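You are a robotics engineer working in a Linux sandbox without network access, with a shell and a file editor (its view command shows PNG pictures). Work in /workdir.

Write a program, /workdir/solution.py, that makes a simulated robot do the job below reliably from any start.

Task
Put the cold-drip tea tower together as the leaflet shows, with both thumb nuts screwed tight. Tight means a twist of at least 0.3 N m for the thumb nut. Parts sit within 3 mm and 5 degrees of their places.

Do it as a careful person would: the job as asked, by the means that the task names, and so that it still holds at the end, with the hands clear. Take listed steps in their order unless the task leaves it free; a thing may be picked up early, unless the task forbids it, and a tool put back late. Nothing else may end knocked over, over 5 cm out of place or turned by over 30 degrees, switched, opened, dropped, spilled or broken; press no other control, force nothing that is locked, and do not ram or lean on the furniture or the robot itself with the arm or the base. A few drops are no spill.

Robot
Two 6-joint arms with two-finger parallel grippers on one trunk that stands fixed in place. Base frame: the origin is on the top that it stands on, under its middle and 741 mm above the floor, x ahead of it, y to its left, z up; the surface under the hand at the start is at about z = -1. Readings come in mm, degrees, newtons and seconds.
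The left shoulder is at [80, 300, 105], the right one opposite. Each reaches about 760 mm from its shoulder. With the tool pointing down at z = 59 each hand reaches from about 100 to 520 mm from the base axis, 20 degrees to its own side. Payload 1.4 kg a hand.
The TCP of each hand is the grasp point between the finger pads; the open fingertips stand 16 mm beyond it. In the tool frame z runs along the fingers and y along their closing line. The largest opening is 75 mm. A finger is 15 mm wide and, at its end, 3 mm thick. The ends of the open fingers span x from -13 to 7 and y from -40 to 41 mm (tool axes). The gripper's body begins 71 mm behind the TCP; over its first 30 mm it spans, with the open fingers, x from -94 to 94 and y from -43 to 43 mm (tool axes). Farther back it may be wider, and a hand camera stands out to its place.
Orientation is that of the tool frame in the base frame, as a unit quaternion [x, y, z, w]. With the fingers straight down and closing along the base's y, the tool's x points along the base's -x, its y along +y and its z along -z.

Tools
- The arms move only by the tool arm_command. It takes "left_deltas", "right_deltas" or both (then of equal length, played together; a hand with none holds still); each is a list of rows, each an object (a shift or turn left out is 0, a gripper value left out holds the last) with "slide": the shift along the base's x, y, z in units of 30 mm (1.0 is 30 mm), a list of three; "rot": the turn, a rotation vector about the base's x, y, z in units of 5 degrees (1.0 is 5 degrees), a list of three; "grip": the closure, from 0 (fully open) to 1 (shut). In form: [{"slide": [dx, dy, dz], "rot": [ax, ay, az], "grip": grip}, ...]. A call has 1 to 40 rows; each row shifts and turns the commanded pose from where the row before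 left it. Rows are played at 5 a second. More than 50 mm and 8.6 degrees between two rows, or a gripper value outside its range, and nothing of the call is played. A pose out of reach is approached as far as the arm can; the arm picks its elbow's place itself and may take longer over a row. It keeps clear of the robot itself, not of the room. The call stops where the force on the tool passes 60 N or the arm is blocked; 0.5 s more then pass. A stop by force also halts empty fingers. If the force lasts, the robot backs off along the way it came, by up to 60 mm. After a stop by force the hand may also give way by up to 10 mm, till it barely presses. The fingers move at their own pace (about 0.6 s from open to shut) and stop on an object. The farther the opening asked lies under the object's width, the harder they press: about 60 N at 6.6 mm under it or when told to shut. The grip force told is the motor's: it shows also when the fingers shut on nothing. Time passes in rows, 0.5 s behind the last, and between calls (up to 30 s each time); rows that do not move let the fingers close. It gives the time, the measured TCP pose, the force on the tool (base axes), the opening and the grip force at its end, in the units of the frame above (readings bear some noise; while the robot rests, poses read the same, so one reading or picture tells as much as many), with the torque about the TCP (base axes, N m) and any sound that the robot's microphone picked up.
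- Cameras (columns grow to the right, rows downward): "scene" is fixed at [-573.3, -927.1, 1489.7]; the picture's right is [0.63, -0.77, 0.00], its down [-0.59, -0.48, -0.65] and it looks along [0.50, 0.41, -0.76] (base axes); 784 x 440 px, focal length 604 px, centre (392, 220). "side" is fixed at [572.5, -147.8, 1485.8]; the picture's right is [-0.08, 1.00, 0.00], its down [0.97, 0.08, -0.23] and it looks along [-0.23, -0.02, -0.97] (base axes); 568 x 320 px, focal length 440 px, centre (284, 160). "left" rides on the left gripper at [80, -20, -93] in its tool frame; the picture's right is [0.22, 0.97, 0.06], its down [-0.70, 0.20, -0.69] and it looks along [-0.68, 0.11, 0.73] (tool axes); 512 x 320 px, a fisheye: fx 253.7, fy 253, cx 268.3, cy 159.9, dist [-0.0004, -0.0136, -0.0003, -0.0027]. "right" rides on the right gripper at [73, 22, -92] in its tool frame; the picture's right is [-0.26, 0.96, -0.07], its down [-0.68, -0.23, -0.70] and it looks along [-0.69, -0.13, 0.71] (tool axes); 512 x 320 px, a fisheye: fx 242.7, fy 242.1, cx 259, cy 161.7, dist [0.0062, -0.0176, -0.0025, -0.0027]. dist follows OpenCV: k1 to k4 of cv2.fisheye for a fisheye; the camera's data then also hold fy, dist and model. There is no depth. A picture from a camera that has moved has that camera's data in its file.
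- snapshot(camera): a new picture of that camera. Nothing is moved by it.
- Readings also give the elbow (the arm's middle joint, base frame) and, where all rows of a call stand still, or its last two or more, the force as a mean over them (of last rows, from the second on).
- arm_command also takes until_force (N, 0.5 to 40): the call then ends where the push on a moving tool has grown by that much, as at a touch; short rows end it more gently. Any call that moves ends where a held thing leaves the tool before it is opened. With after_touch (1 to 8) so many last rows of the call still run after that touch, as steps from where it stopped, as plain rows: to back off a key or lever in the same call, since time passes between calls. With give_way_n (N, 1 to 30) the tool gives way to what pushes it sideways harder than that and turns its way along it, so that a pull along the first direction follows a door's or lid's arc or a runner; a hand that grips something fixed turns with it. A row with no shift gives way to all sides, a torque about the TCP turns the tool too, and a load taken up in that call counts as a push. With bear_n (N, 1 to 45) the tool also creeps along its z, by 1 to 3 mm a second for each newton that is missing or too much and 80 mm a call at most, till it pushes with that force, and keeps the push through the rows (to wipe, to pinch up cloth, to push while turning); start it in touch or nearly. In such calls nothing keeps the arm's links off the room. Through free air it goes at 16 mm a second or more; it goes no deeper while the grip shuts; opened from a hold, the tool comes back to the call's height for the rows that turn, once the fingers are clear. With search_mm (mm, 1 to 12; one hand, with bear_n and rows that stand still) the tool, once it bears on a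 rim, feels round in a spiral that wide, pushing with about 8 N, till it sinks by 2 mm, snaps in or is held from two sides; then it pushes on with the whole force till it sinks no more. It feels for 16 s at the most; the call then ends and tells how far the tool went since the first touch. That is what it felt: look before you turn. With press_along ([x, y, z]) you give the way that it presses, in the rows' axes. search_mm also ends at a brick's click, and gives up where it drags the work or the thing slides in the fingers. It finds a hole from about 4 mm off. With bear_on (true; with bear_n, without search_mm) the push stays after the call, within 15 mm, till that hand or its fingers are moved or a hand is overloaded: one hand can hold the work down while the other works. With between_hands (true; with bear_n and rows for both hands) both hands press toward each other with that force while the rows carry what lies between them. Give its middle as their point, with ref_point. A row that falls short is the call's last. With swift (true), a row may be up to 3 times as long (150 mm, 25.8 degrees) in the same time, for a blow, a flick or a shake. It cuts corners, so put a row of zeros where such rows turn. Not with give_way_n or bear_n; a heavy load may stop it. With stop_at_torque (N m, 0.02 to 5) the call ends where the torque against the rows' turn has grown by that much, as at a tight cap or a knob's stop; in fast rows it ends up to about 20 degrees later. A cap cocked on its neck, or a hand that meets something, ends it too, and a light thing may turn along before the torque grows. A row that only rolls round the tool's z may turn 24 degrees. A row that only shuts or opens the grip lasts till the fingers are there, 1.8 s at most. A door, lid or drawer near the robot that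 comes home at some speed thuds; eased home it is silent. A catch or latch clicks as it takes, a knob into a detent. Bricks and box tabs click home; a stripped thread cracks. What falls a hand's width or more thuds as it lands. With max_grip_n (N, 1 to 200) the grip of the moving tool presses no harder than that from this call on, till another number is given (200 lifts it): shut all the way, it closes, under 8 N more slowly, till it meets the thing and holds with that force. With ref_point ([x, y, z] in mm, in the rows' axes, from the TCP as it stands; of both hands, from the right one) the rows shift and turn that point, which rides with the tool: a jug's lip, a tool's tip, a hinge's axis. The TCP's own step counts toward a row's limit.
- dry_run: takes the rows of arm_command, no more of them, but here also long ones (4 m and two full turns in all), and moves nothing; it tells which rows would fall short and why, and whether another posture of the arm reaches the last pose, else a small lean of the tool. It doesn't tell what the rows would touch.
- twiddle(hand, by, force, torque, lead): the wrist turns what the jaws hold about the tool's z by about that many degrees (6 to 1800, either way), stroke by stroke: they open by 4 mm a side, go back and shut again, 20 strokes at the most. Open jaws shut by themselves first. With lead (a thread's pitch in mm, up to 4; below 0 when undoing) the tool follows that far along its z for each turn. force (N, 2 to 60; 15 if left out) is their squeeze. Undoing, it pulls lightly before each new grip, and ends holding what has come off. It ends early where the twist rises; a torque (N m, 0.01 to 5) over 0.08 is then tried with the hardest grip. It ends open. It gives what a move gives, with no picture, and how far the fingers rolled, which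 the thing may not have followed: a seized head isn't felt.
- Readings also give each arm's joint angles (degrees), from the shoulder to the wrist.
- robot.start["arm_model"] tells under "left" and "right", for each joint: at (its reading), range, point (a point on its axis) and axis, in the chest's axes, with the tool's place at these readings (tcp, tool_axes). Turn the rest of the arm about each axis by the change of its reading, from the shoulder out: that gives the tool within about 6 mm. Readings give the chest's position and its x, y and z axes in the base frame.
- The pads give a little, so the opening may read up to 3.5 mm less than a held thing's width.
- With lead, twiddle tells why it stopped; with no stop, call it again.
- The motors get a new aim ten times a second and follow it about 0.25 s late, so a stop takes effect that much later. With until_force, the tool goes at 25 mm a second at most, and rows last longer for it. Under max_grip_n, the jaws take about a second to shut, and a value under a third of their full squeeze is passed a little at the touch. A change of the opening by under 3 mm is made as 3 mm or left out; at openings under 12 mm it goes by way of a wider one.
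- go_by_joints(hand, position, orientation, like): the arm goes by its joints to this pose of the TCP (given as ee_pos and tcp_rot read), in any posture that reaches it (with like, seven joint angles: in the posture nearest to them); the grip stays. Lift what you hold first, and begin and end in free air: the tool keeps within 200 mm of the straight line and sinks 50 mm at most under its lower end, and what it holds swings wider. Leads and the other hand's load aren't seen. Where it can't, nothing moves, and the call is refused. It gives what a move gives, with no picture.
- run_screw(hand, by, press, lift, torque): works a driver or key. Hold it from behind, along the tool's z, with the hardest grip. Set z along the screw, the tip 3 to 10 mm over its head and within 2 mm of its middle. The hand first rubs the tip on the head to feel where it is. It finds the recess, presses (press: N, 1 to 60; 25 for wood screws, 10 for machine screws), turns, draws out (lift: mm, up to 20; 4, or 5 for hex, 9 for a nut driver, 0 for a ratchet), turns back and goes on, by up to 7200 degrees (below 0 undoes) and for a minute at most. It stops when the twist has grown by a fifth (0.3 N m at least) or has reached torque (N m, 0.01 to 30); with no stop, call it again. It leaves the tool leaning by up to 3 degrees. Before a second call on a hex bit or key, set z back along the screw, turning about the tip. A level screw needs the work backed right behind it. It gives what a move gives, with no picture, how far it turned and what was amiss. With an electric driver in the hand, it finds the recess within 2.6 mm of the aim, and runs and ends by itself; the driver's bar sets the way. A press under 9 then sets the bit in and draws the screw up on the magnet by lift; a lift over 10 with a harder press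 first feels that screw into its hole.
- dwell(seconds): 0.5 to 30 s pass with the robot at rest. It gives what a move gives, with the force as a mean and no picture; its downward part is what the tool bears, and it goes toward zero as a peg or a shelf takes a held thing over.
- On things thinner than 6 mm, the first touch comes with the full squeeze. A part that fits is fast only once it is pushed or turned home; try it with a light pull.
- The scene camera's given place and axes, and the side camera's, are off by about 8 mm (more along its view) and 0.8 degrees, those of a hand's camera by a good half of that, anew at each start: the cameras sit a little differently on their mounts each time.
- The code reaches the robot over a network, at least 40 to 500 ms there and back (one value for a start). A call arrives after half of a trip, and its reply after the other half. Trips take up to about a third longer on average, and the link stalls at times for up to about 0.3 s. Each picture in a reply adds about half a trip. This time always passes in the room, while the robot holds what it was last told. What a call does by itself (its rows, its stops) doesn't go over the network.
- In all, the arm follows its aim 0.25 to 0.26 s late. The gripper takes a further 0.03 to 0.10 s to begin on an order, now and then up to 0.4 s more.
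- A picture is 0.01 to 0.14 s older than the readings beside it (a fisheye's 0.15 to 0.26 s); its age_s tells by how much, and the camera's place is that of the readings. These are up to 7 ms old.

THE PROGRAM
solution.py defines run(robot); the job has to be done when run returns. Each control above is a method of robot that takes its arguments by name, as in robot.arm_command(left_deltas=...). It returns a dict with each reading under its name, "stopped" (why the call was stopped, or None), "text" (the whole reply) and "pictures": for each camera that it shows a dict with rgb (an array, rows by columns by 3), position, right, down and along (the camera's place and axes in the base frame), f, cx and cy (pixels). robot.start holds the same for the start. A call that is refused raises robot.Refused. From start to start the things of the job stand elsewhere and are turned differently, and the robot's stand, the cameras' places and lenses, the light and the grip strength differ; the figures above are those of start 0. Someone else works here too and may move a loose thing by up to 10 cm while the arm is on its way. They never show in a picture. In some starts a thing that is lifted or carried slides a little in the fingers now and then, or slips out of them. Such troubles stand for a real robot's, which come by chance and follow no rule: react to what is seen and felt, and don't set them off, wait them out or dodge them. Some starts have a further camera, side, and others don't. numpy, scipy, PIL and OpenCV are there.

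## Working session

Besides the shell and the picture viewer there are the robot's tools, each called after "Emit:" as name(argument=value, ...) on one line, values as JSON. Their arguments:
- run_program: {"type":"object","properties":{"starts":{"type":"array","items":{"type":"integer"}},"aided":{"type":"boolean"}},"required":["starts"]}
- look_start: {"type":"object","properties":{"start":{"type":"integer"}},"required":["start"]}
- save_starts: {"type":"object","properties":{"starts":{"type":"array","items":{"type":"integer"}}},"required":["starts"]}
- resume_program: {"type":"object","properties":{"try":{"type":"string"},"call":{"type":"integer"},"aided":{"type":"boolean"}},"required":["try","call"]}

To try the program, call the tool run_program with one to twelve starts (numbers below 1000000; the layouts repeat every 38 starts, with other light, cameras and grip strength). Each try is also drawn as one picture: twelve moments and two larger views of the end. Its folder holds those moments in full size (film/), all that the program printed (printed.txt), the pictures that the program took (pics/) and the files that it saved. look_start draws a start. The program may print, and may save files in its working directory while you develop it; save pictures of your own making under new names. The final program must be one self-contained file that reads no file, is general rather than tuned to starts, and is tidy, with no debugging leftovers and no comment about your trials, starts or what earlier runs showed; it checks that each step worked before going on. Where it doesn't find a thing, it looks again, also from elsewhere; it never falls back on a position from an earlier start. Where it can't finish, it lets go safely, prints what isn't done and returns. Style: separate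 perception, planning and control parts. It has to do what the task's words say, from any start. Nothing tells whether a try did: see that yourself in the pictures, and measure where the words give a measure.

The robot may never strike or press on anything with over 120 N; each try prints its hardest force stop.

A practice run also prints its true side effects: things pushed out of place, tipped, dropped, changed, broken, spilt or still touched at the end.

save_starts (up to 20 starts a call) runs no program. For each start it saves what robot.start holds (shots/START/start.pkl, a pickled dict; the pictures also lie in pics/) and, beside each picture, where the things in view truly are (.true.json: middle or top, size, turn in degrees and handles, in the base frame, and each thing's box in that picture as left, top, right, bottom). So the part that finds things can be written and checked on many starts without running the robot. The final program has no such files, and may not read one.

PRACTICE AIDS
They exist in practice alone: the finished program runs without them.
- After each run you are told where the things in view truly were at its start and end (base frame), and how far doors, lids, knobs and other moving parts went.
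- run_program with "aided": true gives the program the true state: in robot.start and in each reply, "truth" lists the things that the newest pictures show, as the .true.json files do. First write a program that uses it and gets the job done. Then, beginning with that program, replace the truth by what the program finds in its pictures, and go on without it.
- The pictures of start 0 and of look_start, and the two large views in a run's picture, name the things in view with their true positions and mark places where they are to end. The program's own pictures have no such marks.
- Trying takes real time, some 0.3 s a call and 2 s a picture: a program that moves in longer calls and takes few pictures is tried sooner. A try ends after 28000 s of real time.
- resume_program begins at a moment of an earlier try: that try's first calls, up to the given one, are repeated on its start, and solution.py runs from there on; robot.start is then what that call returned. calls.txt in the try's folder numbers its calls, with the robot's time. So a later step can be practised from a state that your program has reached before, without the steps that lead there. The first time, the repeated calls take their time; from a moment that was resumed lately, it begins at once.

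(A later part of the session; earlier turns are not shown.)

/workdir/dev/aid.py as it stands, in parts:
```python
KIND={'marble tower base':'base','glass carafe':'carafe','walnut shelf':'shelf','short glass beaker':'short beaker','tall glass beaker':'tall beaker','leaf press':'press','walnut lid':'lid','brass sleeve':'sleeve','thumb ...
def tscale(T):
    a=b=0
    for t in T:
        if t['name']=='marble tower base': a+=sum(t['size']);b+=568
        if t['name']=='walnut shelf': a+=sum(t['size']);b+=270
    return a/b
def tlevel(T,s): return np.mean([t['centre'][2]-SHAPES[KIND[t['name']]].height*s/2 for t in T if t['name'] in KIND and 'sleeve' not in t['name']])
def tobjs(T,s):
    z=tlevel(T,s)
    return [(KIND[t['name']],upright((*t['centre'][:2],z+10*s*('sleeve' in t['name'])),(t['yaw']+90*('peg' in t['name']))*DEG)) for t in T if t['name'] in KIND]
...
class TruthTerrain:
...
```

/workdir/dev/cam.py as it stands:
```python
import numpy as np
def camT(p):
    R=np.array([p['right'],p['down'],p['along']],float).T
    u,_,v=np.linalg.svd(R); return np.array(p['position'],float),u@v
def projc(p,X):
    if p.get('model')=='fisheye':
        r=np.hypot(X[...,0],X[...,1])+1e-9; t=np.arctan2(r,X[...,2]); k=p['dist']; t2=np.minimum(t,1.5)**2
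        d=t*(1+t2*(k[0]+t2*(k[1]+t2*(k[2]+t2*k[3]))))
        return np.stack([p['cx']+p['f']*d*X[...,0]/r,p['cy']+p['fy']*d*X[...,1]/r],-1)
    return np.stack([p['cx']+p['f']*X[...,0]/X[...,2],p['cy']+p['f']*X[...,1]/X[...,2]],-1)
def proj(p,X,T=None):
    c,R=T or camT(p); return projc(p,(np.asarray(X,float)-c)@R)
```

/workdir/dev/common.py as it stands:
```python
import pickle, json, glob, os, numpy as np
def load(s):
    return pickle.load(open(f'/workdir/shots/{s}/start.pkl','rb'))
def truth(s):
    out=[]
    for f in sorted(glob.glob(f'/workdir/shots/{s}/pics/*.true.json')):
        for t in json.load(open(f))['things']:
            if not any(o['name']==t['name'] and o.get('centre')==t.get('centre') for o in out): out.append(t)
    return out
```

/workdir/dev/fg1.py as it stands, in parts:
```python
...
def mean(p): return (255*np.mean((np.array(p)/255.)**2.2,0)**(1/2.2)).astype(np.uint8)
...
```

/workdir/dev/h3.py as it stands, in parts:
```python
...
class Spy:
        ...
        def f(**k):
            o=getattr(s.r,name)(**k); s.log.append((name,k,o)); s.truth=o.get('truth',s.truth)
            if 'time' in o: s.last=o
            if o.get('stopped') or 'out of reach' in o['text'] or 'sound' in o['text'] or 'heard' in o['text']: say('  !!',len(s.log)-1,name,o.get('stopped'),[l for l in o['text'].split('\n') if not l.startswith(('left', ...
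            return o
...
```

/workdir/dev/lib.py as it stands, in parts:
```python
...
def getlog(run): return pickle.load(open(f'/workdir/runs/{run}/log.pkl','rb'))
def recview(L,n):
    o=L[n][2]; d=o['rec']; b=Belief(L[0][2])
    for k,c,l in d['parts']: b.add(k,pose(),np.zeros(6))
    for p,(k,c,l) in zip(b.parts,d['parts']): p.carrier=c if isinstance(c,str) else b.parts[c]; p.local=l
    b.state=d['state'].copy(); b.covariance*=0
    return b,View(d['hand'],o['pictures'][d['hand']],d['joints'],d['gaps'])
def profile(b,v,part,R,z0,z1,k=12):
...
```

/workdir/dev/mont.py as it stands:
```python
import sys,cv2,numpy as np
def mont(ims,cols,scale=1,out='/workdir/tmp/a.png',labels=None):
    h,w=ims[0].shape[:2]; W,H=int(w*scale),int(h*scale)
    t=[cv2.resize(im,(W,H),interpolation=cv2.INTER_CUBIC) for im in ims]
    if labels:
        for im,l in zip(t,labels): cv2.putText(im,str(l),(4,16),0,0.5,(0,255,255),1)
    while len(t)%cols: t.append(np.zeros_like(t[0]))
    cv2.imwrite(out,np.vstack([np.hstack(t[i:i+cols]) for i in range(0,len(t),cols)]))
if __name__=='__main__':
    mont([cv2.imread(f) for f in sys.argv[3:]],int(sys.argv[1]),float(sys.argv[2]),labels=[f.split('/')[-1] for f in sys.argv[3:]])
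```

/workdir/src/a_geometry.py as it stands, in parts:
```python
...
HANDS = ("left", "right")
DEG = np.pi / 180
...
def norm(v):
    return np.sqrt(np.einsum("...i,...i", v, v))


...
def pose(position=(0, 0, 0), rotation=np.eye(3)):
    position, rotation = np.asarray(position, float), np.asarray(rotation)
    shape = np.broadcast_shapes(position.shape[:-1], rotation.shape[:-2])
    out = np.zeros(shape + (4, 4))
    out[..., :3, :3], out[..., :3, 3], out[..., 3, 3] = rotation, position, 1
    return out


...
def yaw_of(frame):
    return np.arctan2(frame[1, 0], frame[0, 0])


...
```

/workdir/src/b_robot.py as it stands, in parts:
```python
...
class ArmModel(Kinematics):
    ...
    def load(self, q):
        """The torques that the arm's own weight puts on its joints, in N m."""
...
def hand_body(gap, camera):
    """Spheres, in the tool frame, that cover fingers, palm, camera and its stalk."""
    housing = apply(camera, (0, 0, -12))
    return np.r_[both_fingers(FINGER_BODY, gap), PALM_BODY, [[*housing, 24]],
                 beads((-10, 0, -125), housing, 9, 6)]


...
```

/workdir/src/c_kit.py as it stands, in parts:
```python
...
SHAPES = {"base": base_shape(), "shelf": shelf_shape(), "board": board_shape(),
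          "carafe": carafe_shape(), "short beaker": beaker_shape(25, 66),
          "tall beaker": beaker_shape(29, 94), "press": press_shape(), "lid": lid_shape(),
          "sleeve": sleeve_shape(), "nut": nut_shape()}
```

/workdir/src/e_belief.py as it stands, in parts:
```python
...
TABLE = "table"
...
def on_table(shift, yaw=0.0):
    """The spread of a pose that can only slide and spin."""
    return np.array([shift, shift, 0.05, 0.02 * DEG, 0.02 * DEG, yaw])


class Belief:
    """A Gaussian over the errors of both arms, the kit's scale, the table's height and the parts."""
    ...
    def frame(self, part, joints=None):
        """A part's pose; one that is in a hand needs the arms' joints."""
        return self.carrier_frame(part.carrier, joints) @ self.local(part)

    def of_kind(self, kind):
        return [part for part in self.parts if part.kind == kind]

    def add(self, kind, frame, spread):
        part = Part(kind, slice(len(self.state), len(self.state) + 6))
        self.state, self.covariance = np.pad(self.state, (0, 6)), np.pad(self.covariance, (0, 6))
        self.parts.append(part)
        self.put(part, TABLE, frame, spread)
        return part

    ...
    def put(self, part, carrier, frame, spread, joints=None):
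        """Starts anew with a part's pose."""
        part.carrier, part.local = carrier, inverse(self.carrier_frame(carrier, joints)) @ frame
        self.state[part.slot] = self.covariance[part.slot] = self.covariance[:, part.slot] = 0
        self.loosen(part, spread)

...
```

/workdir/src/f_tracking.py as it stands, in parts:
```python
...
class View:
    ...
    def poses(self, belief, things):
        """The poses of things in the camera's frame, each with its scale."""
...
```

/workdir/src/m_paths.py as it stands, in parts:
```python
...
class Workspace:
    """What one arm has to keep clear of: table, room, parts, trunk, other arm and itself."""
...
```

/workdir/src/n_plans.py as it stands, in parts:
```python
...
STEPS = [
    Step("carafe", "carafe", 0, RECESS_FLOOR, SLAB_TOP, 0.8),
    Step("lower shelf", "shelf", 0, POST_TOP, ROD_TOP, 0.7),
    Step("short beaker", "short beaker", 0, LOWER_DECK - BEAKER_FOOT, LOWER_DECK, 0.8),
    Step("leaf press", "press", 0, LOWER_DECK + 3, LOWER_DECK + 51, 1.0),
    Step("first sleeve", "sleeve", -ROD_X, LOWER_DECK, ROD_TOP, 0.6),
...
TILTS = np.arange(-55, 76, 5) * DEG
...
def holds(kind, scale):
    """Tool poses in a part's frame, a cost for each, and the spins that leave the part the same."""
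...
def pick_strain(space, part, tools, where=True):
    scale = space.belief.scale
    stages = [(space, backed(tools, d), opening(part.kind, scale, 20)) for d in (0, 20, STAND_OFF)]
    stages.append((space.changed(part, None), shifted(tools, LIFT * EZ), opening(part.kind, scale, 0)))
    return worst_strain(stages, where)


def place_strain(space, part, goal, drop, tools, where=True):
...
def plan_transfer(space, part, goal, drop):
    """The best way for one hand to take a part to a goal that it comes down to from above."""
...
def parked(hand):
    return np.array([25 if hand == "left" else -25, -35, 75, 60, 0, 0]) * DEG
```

Emit:
resume_program(try="012_start1", call=536, aided=true)

```text
start 1: the program ran to its end; ended at 991 s after 129 calls; force stops 3, the hardest at 88 N; side effects: the hand isn't clear of drip ice; picture: runs/016_start1/film.png
truly, at the start (base frame, mm): marble tower base middle [262.0, -67.0, 115.0], turned -21.0 degrees; glass carafe middle [403.0, -258.0, 39.0], turned -67.0 degrees; walnut shelf middle [220.0, 162.0, 1.0], turned 36.0 degrees; walnut shelf middle [365.0, 197.0, 1.0], turned -88.0 degrees; short glass beaker middle [468.0, -138.0, 28.0], turned 105.0 degrees; tall glass beaker middle [149.0, -235.0, 42.0], turned -99.0 degrees; leaf press middle [301.0, -315.0, 28.0], turned -162.0 degrees; walnut lid middle [382.0, -470.0, 10.0], turned 74.0 degrees; brass sleeve middle [299.0, 314.0, 46.0], turned 60.0 degrees; brass sleeve middle [355.0, 328.0, 46.0], turned -54.0 degrees; thumb nut middle [468.0, 120.0, 6.0], turned 4.0 degrees; thumb nut middle [286.0, 57.0, 6.0], turned 111.0 degrees; peg board middle [337.0, 333.0, 9.0], turned -79.0 degrees; leaflet middle [645.0, -344.0, 128.0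], turned -93.0 degrees; tea leaf carton middle [623.0, 415.0, 61.0], turned -91.0 degrees
truly, at the end (base frame, mm): marble tower base middle [260.0, -66.0, 115.0], turned -21.0 degrees; glass carafe middle [259.0, -66.0, 55.0], turned -14.0 degrees; walnut shelf middle [260.0, -66.0, 120.0], turned -21.0 degrees; walnut shelf middle [260.0, -66.0, 214.0], turned 159.0 degrees; short glass beaker middle [261.0, -66.0, 143.0], turned 136.0 degrees; tall glass beaker middle [261.0, -65.0, 252.0], turned -74.0 degrees; leaf press middle [262.0, -65.0, 163.0], turned -149.0 degrees; walnut lid middle [263.0, -63.0, 313.0], turned 121.0 degrees; brass sleeve middle [190.0, -39.0, 167.0], turned -60.0 degrees; brass sleeve middle [330.0, -93.0, 167.0], turned -157.0 degrees; thumb nut middle [189.0, -38.0, 232.0], turned 32.0 degrees; thumb nut middle [286.0, 57.0, 6.0], turned 111.0 degrees
```

```bash
cd /workdir && cut -c1-200 runs/016_start1/notes.txt
```

```text
  look 538 r t831 gap27.8 [-1.8 -0.5  1.2] 
55 cmd 42.5 cam 43.2 nominal 40.8 lowest sphere 18.2 tcp 51.3 [-1.0  0.9  2.9]
55 cmd 40.0 cam 40.6 nominal 38.2 lowest sphere 15.6 tcp 48.4 [-0.5 -0.3  2.5]
55 cmd 37.5 cam 38.1 nominal 35.7 lowest sphere 13.0 tcp 46.2 [-0.2  0.2  3.7]
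55 cmd 35.0 cam 36.2 nominal 33.8 lowest sphere 11.2 tcp 43.9 [-0.7  1.6  2.0]
55 cmd 32.5 cam 33.7 nominal 31.4 lowest sphere 8.7 tcp 41.5 [2.2 0.5 0.9]
55 cmd 30.0 cam 31.1 nominal 28.7 lowest sphere 6.1 tcp 39.2 [-0.6  0.9  1.6]
55 cmd 27.5 cam 28.0 nominal 25.6 lowest sphere 2.9 tcp 36.1 [0.1 0.8 2.1]
55 cmd 25.0 cam 25.4 nominal 23.0 lowest sphere 0.3 tcp 33.5 [ 0.2 -0.2  2.6]
55 cmd 22.5 cam 23.1 nominal 20.7 lowest sphere -2.0 tcp 31.2 [-0.7  0.9  2.5]
55 cmd 20.0 cam 20.1 nominal 17.7 lowest sphere -5.0 tcp 28.2 [ 0.2 -0.8  2.5]
55 cmd 17.5 cam 17.4 nominal 15.0 lowest sphere -7.6 tcp 25.5 [-0.3  0.0  1.8]
55 cmd 15.0 cam 15.0 nominal 12.6 lowest sphere -10.0 tcp 23.1 [-0.4 -0.2  4.0]
55 cmd 12.5 cam 12.6 nominal 10.2 lowest sphere -12.4 tcp 20.7 [ 0.1 -0.5  4.6]
55 cmd 10.0 cam 12.2 nominal 9.8 lowest sphere -12.8 tcp 20.3 [-1.1 -0.5 12.2]
55 cmd 7.5 cam 11.4 nominal 9.0 lowest sphere -13.6 tcp 19.1 [-6.8  0.0 28.0]
55 cmd 5.0 cam 9.0 nominal 6.6 lowest sphere -15.9 tcp 15.9 [-4.0  1.0 32.2]
55 cmd 2.5 cam 8.5 nominal 6.1 lowest sphere -16.4 tcp 15.0 [-6.1 -0.6 37.9]
55 cmd 0.0 cam 8.0 nominal 5.5 lowest sphere -16.8 tcp 13.0 [-10.7  -1.7  47.8]
[1.9 9.8 0.6]
  look 558 r t848 gap27.8 [-10.7  -1.7  47.8] 
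  !! 559 arm_command stopped in row 2 (right hand): the force on the tool passed its limit at 88 N (the readings are from after the stop); the commanded pose is now the measured one ['stops so far: 1,
  look 561 r t851 gap27.8 [ 3.9 -0.8 -1.1] 
65 cmd 42.5 cam 39.8 nominal 37.8 lowest sphere 12.8 tcp 68.3 [ 0.0 -1.1  2.4]
65 cmd 40.0 cam 38.0 nominal 36.0 lowest sphere 11.0 tcp 66.3 [-0.2 -0.1  2.7]
65 cmd 37.5 cam 35.3 nominal 33.3 lowest sphere 8.3 tcp 63.6 [-1.4  0.2  3.1]
65 cmd 35.0 cam 32.3 nominal 30.3 lowest sphere 5.3 tcp 60.6 [-1.7  0.1  1.7]
65 cmd 32.5 cam 30.4 nominal 28.5 lowest sphere 3.5 tcp 58.9 [0.0 0.4 2.7]
65 cmd 30.0 cam 27.8 nominal 25.9 lowest sphere 0.9 tcp 56.3 [-1.2  0.1  3.1]
65 cmd 27.5 cam 25.0 nominal 23.1 lowest sphere -1.9 tcp 53.5 [ 1.2 -0.1  1.9]
65 cmd 25.0 cam 22.3 nominal 20.4 lowest sphere -4.6 tcp 50.6 [-0.7 -1.0  2.2]
65 cmd 22.5 cam 19.9 nominal 18.0 lowest sphere -7.0 tcp 48.2 [-0.4  0.0  2.4]
65 cmd 20.0 cam 17.7 nominal 15.7 lowest sphere -9.3 tcp 46.0 [-0.6 -0.9  2.5]
65 cmd 17.5 cam 15.5 nominal 13.6 lowest sphere -11.4 tcp 43.7 [-4.2 -0.9 14.8]
65 cmd 15.0 cam 14.6 nominal 12.7 lowest sphere -12.3 tcp 42.4 [-9.3 -1.2 27.9]
65 cmd 12.5 cam 12.3 nominal 10.3 lowest sphere -14.5 tcp 38.9 [-11.5  -1.2  38.0]
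65 cmd 10.0 cam 11.8 nominal 9.8 lowest sphere -15.0 tcp 38.4 [-16.1  -2.0  47.7]
  !! 577 arm_command stopped in row 1 (right hand): the force on the tool passed its limit at 72 N (the readings are from after the stop); the commanded pose is now the measured one ['stops so far: 2,
65 cmd 7.5 cam 15.2 nominal 13.3 lowest sphere -11.6 tcp 42.5 [-9.0 -0.5 23.2]
[1.9 9.5 2.4]
  look 578 r t866 gap27.8 [-9.0 -0.5 23.2] 
  look 581 r t871 gap27.8 [ 4.4  0.6 -1.2] 
80 cmd 42.5 cam 40.3 nominal 39.2 lowest sphere 10.3 tcp 100.5 [0.1 0.8 3.0]
80 cmd 40.0 cam 36.9 nominal 35.9 lowest sphere 7.0 tcp 97.2 [-1.5  0.4  2.0]
80 cmd 37.5 cam 34.6 nominal 33.6 lowest sphere 4.7 tcp 94.9 [ 0.2 -0.1  4.0]
80 cmd 35.0 cam 32.5 nominal 31.5 lowest sphere 2.6 tcp 92.8 [-0.4  0.4  2.6]
80 cmd 32.5 cam 29.8 nominal 28.7 lowest sphere -0.1 tcp 90.0 [-0.4  0.1  3.2]
80 cmd 30.0 cam 27.9 nominal 26.8 lowest sphere -2.1 tcp 88.1 [-3.2  0.5  3.4]
80 cmd 27.5 cam 25.7 nominal 24.7 lowest sphere -4.2 tcp 86.0 [0.3 0.2 2.8]
80 cmd 25.0 cam 21.9 nominal 20.9 lowest sphere -8.0 tcp 82.2 [ 3.4  0.1 -1.4]
80 cmd 22.5 cam 20.2 nominal 19.1 lowest sphere -9.8 tcp 80.8 [0.0 0.2 4.2]
80 cmd 20.0 cam 20.0 nominal 19.0 lowest sphere -10.1 tcp 82.0 [-8.6 -0.1 17.2]
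80 cmd 17.5 cam 19.8 nominal 18.9 lowest sphere -10.5 tcp 83.4 [-12.2   0.1  23.3]
80 cmd 15.0 cam 19.0 nominal 18.1 lowest sphere -11.3 tcp 83.4 [-13.1  -0.9  26.0]
80 cmd 12.5 cam 17.6 nominal 16.8 lowest sphere -12.8 tcp 82.9 [-15.7  -1.5  26.8]
80 cmd 10.0 cam 17.2 nominal 16.3 lowest sphere -13.4 tcp 83.8 [-14.3  -2.0  27.8]
80 cmd 7.5 cam 17.1 nominal 16.3 lowest sphere -13.6 tcp 85.4 [-17.2  -1.0  31.9]
[1.9 8.1 5.6]
  look 598 r t885 gap27.8 [-17.2  -1.0  31.9] 
  !! 599 arm_command stopped in row 2 (right hand): the force on the tool passed its limit at 60 N (the readings are from after the stop); the commanded pose is now the measured one ['stops so far: 3,
tall beaker left tilt 40 cost 1.6
  look 606 l t909 gap75.1 [-1.7  5.8 -3.1]  | tall beaker 78%/500 in base [ -43.1 -196.0   -0.0] lean 0.0 err[ 0.4 -0.4  0.3] | base 99% err[ 1.3 -0.6  0.0]
  look 608 l t911 gap75.1 [-1.2  6.5 -1.0]  | tall beaker 63%/586 in base [ -43.3 -196.3   -0.0] lean 0.0 err[ 0.1 -0.7  0.3]
  look 610 l t914 gap75.1 [-0.6  8.2 -1.0] 
  look 617 l t922 gap57.8 [-0.2  3.0 -4.1]  | tall beaker 51%/587 in base [ -44.5 -193.4   32.6] lean 0.8 err[ 0.1 -0.2  1.3] tilt1
  look 619 l t928 gap57.8 [-0.1  0.1 -4.3]  | tall beaker 49%/589 in base [ -3.9   1.3 231.9] lean 2.0 err[ 1.1 -0.1  1.4] tilt2 | base 95% err[ 1.2 -0.6  0.0]
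  look 625 l t933 gap57.8 [-3.6  3.8 -6.5]  | tall beaker 48%/587 in base [  0.4  -0.2 228.3] lean 0.2 err[0.7 0.1 1.8] | base 81% err[ 1.2 -0.6  0.0]
  look 627 l t936 gap57.8 [ 1.8 -3.1  2.9]  | tall beaker 47%/504 in base [ -2.9   1.8 214.2] lean 1.2 err[-0.4  0.3  2.6] tilt1 | base 39% err[ 1.2 -0.6  0.0]
  look 629 l t938 gap57.8 [ 3.1 -5.0  8.2]  | tall beaker 49%/490 in base [ -1.6   1.0 209.8] lean 0.7 err[-0.6  0.5  2.1] | base 43% err[ 1.2 -0.6  0.0]
  look 632 l t943 gap72.9 [ 2.6 -4.4  5.3]  | tall beaker 55%/393 in base [  1.9  -1.6 207.5] lean 0.5 err[ 1.3 -3.0 -0.2] | base 68% err[ 1.1 -0.4  0.0]
lid right tilt 45 cost 1.8
  look 636 r t953 gap36.7 [-0.9  3.7  0.3]  | lid 85%/271 in base [ 258.8 -330.2   -0.1] lean 0.0 err[ 1.1 -1.8  0.5]
  look 638 r t956 gap36.7 [0.0 0.0 1.5]  | lid 85%/311 in base [ 258.3 -330.0   -0.1] lean 0.0 err[ 0.8 -1.4  0.5]
  look 640 r t958 gap36.7 [-4.8  1.8  1.6] 
  look 647 r t966 gap15.9 [ 0.4 -0.5 -5.1]  | lid 52%/255 in base [ 259.8 -327.0   27.6] lean 2.7 err[-3.5 -0.2 -0.5] tilt2
  look 649 r t974 gap15.9 [2.2 0.3 1.6]  | lid 56%/251 in base [ -1.1  -1.9 304.5] lean 1.8 err[-2.7 -4.2 -0.1] tilt6 | base 47% err[ 0.8 -0.2  0.0]
  look 654 r t978 gap15.9 [-1.2 -2.6 -6.3]  | lid 54%/251 in base [  1.1   0.2 306.7] lean 0.5 err[-2.3 -4.3  0.2] tilt4 | base 48% err[ 0.7 -0.1  0.0]
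  look 660 r t983 gap15.9 [-2.6 -1.2 -4.6]  | lid 52%/251 in base [  0.1   0.5 305.8] lean 0.3 err[-3.1 -3.7  0.2] tilt5 | base 43% err[ 0.7 -0.1  0.0]
  look 662 r t986 gap15.9 [ 1.4  0.4 10.1]  | lid 51%/251 in base [  4.6   9.8 301.2] lean 3.1 err[-3.0 -4.1 -0.5] tilt1 | base 45% err[ 0.7 -0.1  0.0]
  look 665 r t990 gap30.8 [2.5 0.0 3.8]  | lid 54%/220 in base [  0.6   0.4 300.1] lean 0.6 err[-1.9 -2.5  0.4] tilt18 | base 47% err[0.5 0.1 0.0]
real 283.07467341423035
```

```bash
cd /workdir/dev; cat > pr.py <<'E'
from lib import *
L=getlog(sys.argv[1]); ims=[]; kind=sys.argv[2]; S=SHAPES[kind]; R=S.radius+8; k=int(260/R)
for n in map(int,sys.argv[3:]):
    b,v=recview(L,n); p=min(b.of_kind(kind),key=lambda p:norm(v.poses(b,[p])[p][0][:3,3])); ims.append(profile(b,v,p,R,-12,S.height+8,k))
mont(ims,3,labels=sys.argv[3:])
E
python pr.py 016_start1 lid 638 640 647 649 660 665; cp ../tmp/a.png ../tmp/b.png; python pr.py 016_start1 "tall beaker" 608 617 625; cp ../tmp/a.png ../tmp/c.png; cd ..;  python dev/mont.py 2 0.8 runs/016_start1/ov/06{25,40,47,65}.jpg
```

```text
(no output)
```

View /workdir/tmp/a.png

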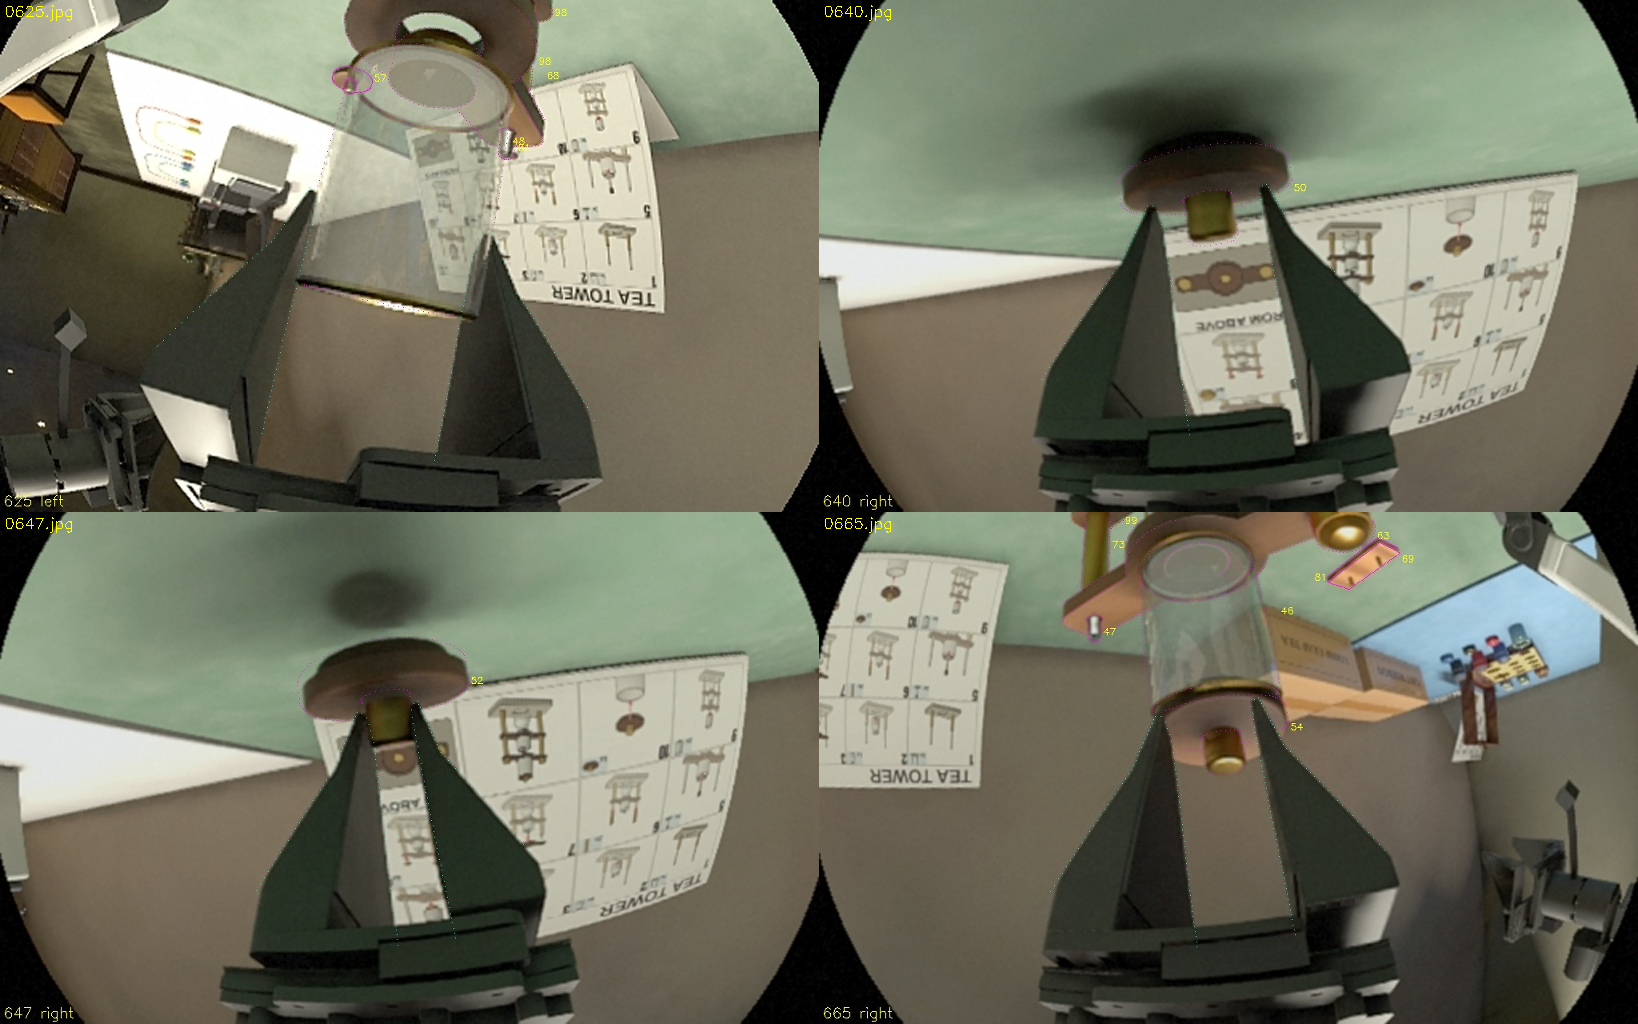

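View /workdir/tmp/b.png

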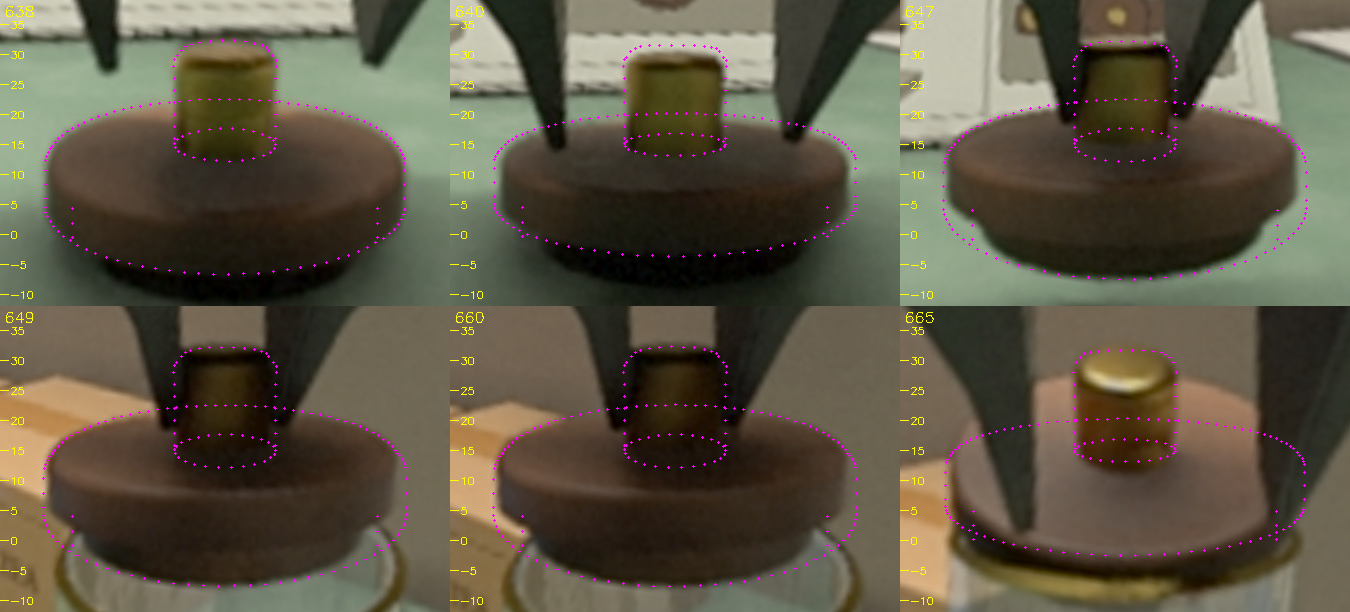

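View /workdir/tmp/c.png

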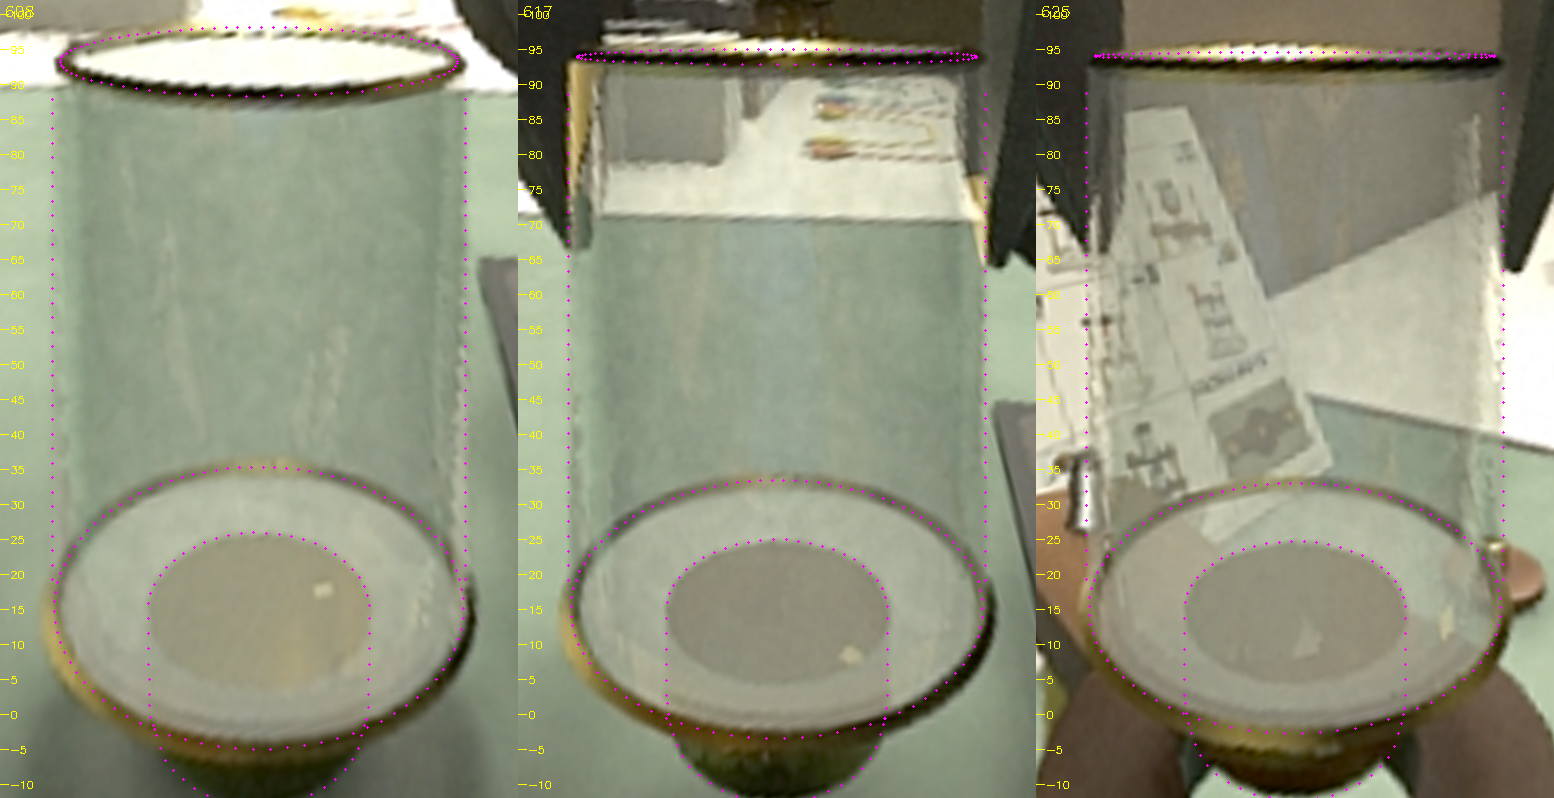

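```bash
cd /workdir && sed -i 's/\[\[\*housing, 24\]\]/[[*housing, 16]]/; s/beads((-10, 0, -125), housing, 9, 6)/beads((-10, 0, -125), housing, 7, 7)/' src/b_robot.py && cd dev && cat > p2.py <<'E'
from lib import *
import collections
S=collections.defaultdict(list)
for st in range(38):
    T=truth(st); s=tscale(T)
    for t in T:
        if t['name'] in KIND: S[t['name']].append(np.array(t['size'])/s)
for k,v in S.items(): print(k,np.mean(v,0),np.std(v,0))
def rng_(ok):
    t=np.round(TILTS[ok]/DEG).astype(int); return ' '.join('%d..%d'%(g[0],g[-1]) for g in np.split(t,np.flatnonzero(np.diff(t)>5)+1) if len(g)) or '-'
for st in map(int,sys.argv[1:]):
    s0=load(st); T=truth(st); b=Belief(s0); s=tscale(T); b.state[60]=s; b.state[61]=tlevel(T,s)
    for k,F in tobjs(T,s): b.add(k,F,on_table(1))
    ter=TruthTerrain(T); J={h:parked(h) for h in HANDS}; base=b.of_kind('base')[0]; print(st,'s %.2f'%s,b.frame(base)[:2,3],round(yaw_of(b.frame(base))/DEG))
    for step in STEPS:
        ps=[p for p in b.of_kind(step.kind) if p.carrier==TABLE]
        if not ps: continue
        goal=b.frame(base)@pose(np.array([step.x,0,step.z])*s); drop=(step.entry-step.z)*s
        pl=[(plan_transfer(Workspace(b,ter,h,J),p,goal,drop),p) for h in HANDS for p in ps]; P,p=min(pl,key=lambda e:e[0].cost)
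        if not np.isfinite(P.cost):
            tools,_,spins=holds(p.kind,s); line='   %s at %s'%(step.name,b.frame(p)[:2,3])
            for h in HANDS:
                sp=Workspace(b,ter,h,J); f=lambda c: rng_(np.isfinite(c).any(1).reshape(-1,len(TILTS)).any(0))
                line+=' | %s pick %s place %s'%(h,f(pick_strain(sp,p,b.frame(p)@spins@tools[:,None])),f(place_strain(sp,p,goal,drop,goal@spins@tools[:,None])))
            print(line)
        b.put(p,base,goal,np.zeros(6))
E
(python p2.py 2 8 17 19 20 24 > ../tmp/o1 & python p2.py 29 32 34 35 36 37 | tail -n +11 > ../tmp/o2; wait; cat ../tmp/o1 ../tmp/o2)
```

```text
marble tower base [210.02 120.1  237.99] [0.33 0.29 0.3 ]
glass carafe [56.91 56.91 88.23] [0.3  0.3  0.31]
walnut shelf [183.98  74.04  11.92] [0.22 0.23 0.27]
short glass beaker [49.95 49.95 66.04] [0.32 0.32 0.3 ]
tall glass beaker [57.91 57.91 94.09] [0.29 0.29 0.31]
leaf press [40.69 40.69 66.04] [0.27 0.27 0.3 ]
walnut lid [58.94 58.94 31.08] [0.29 0.29 0.26]
brass sleeve [18.02 18.02 82.03] [0.29 0.29 0.31]
thumb nut [28.1 28.1 23. ] [0.25 0.25 0.34]
peg board [ 49.96 120.1   28.09] [0.32 0.29 0.25]
2 s 1.02 [250. -68.] -93
   lid at [ 154. -389.] | left pick - place 45..75 | right pick -50..25 place 45..75
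8 s 1.06 [ 302. -137.] -82
   lid at [ 154. -380.] | left pick - place 60..75 | right pick -50..10 place 45..75
17 s 1.02 [ 219. -154.] -83
   second thumb nut at [580. 106.] | left pick -40..-20 25..45 place 50..75 | right pick - place 35..75
19 s 1.07 [517.  13.] -163
   lower shelf at [219. 214.] | left pick -10..45 place 50..55 | right pick -10..-5 20..50 place 55..55
   upper shelf at [423. 214.] | left pick -10..45 place 50..55 | right pick 40..50 place 55..55
   first thumb nut at [537. 343.] | left pick -40..-20 30..45 place 60..75 | right pick - place 70..75
   lid at [ 375. -288.] | left pick 50..55 place 65..75 | right pick -50..5 15..55 place 70..75
20 s 1.00 [229. 216.] -180
   second sleeve at [247. 586.] | left pick -55..65 place - | right pick - place 50..75
   second thumb nut at [539. 320.] | left pick -35..0 10..45 place - | right pick - place 45..75
24 s 1.05 [ 217. -136.] -2
   upper shelf at [ 35. 139.] | left pick -10..45 place 40..55 | right pick -10..-5 35..45 place 30..55
29 s 0.93 [510. -95.] 155
   lid at [ 223. -349.] | left pick 50..50 place 65..75 | right pick -50..-25 -10..45 place 50..75
32 s 1.06 [228.  88.] -140
   upper shelf at [264. 294.] | left pick -10..45 place 35..55 | right pick - place 35..55
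34 s 0.97 [ 235. -158.] -18
35 s 1.07 [455. 100.] 180
36 s 1.06 [452.  39.] 173
   first thumb nut at [520. 319.] | left pick -40..45 place 50..75 | right pick - place 55..75
   lid at [ 279. -228.] | left pick -45..-35 30..50 place 55..75 | right pick -50..50 place 65..75
37 s 1.03 [ 532. -186.] -2
   second thumb nut at [608.  41.] | left pick 40..45 place - | right pick 45..45 place 55..75
   lid at [ 253. -491.] | left pick - place - | right pick -50..50 place 55..75
```

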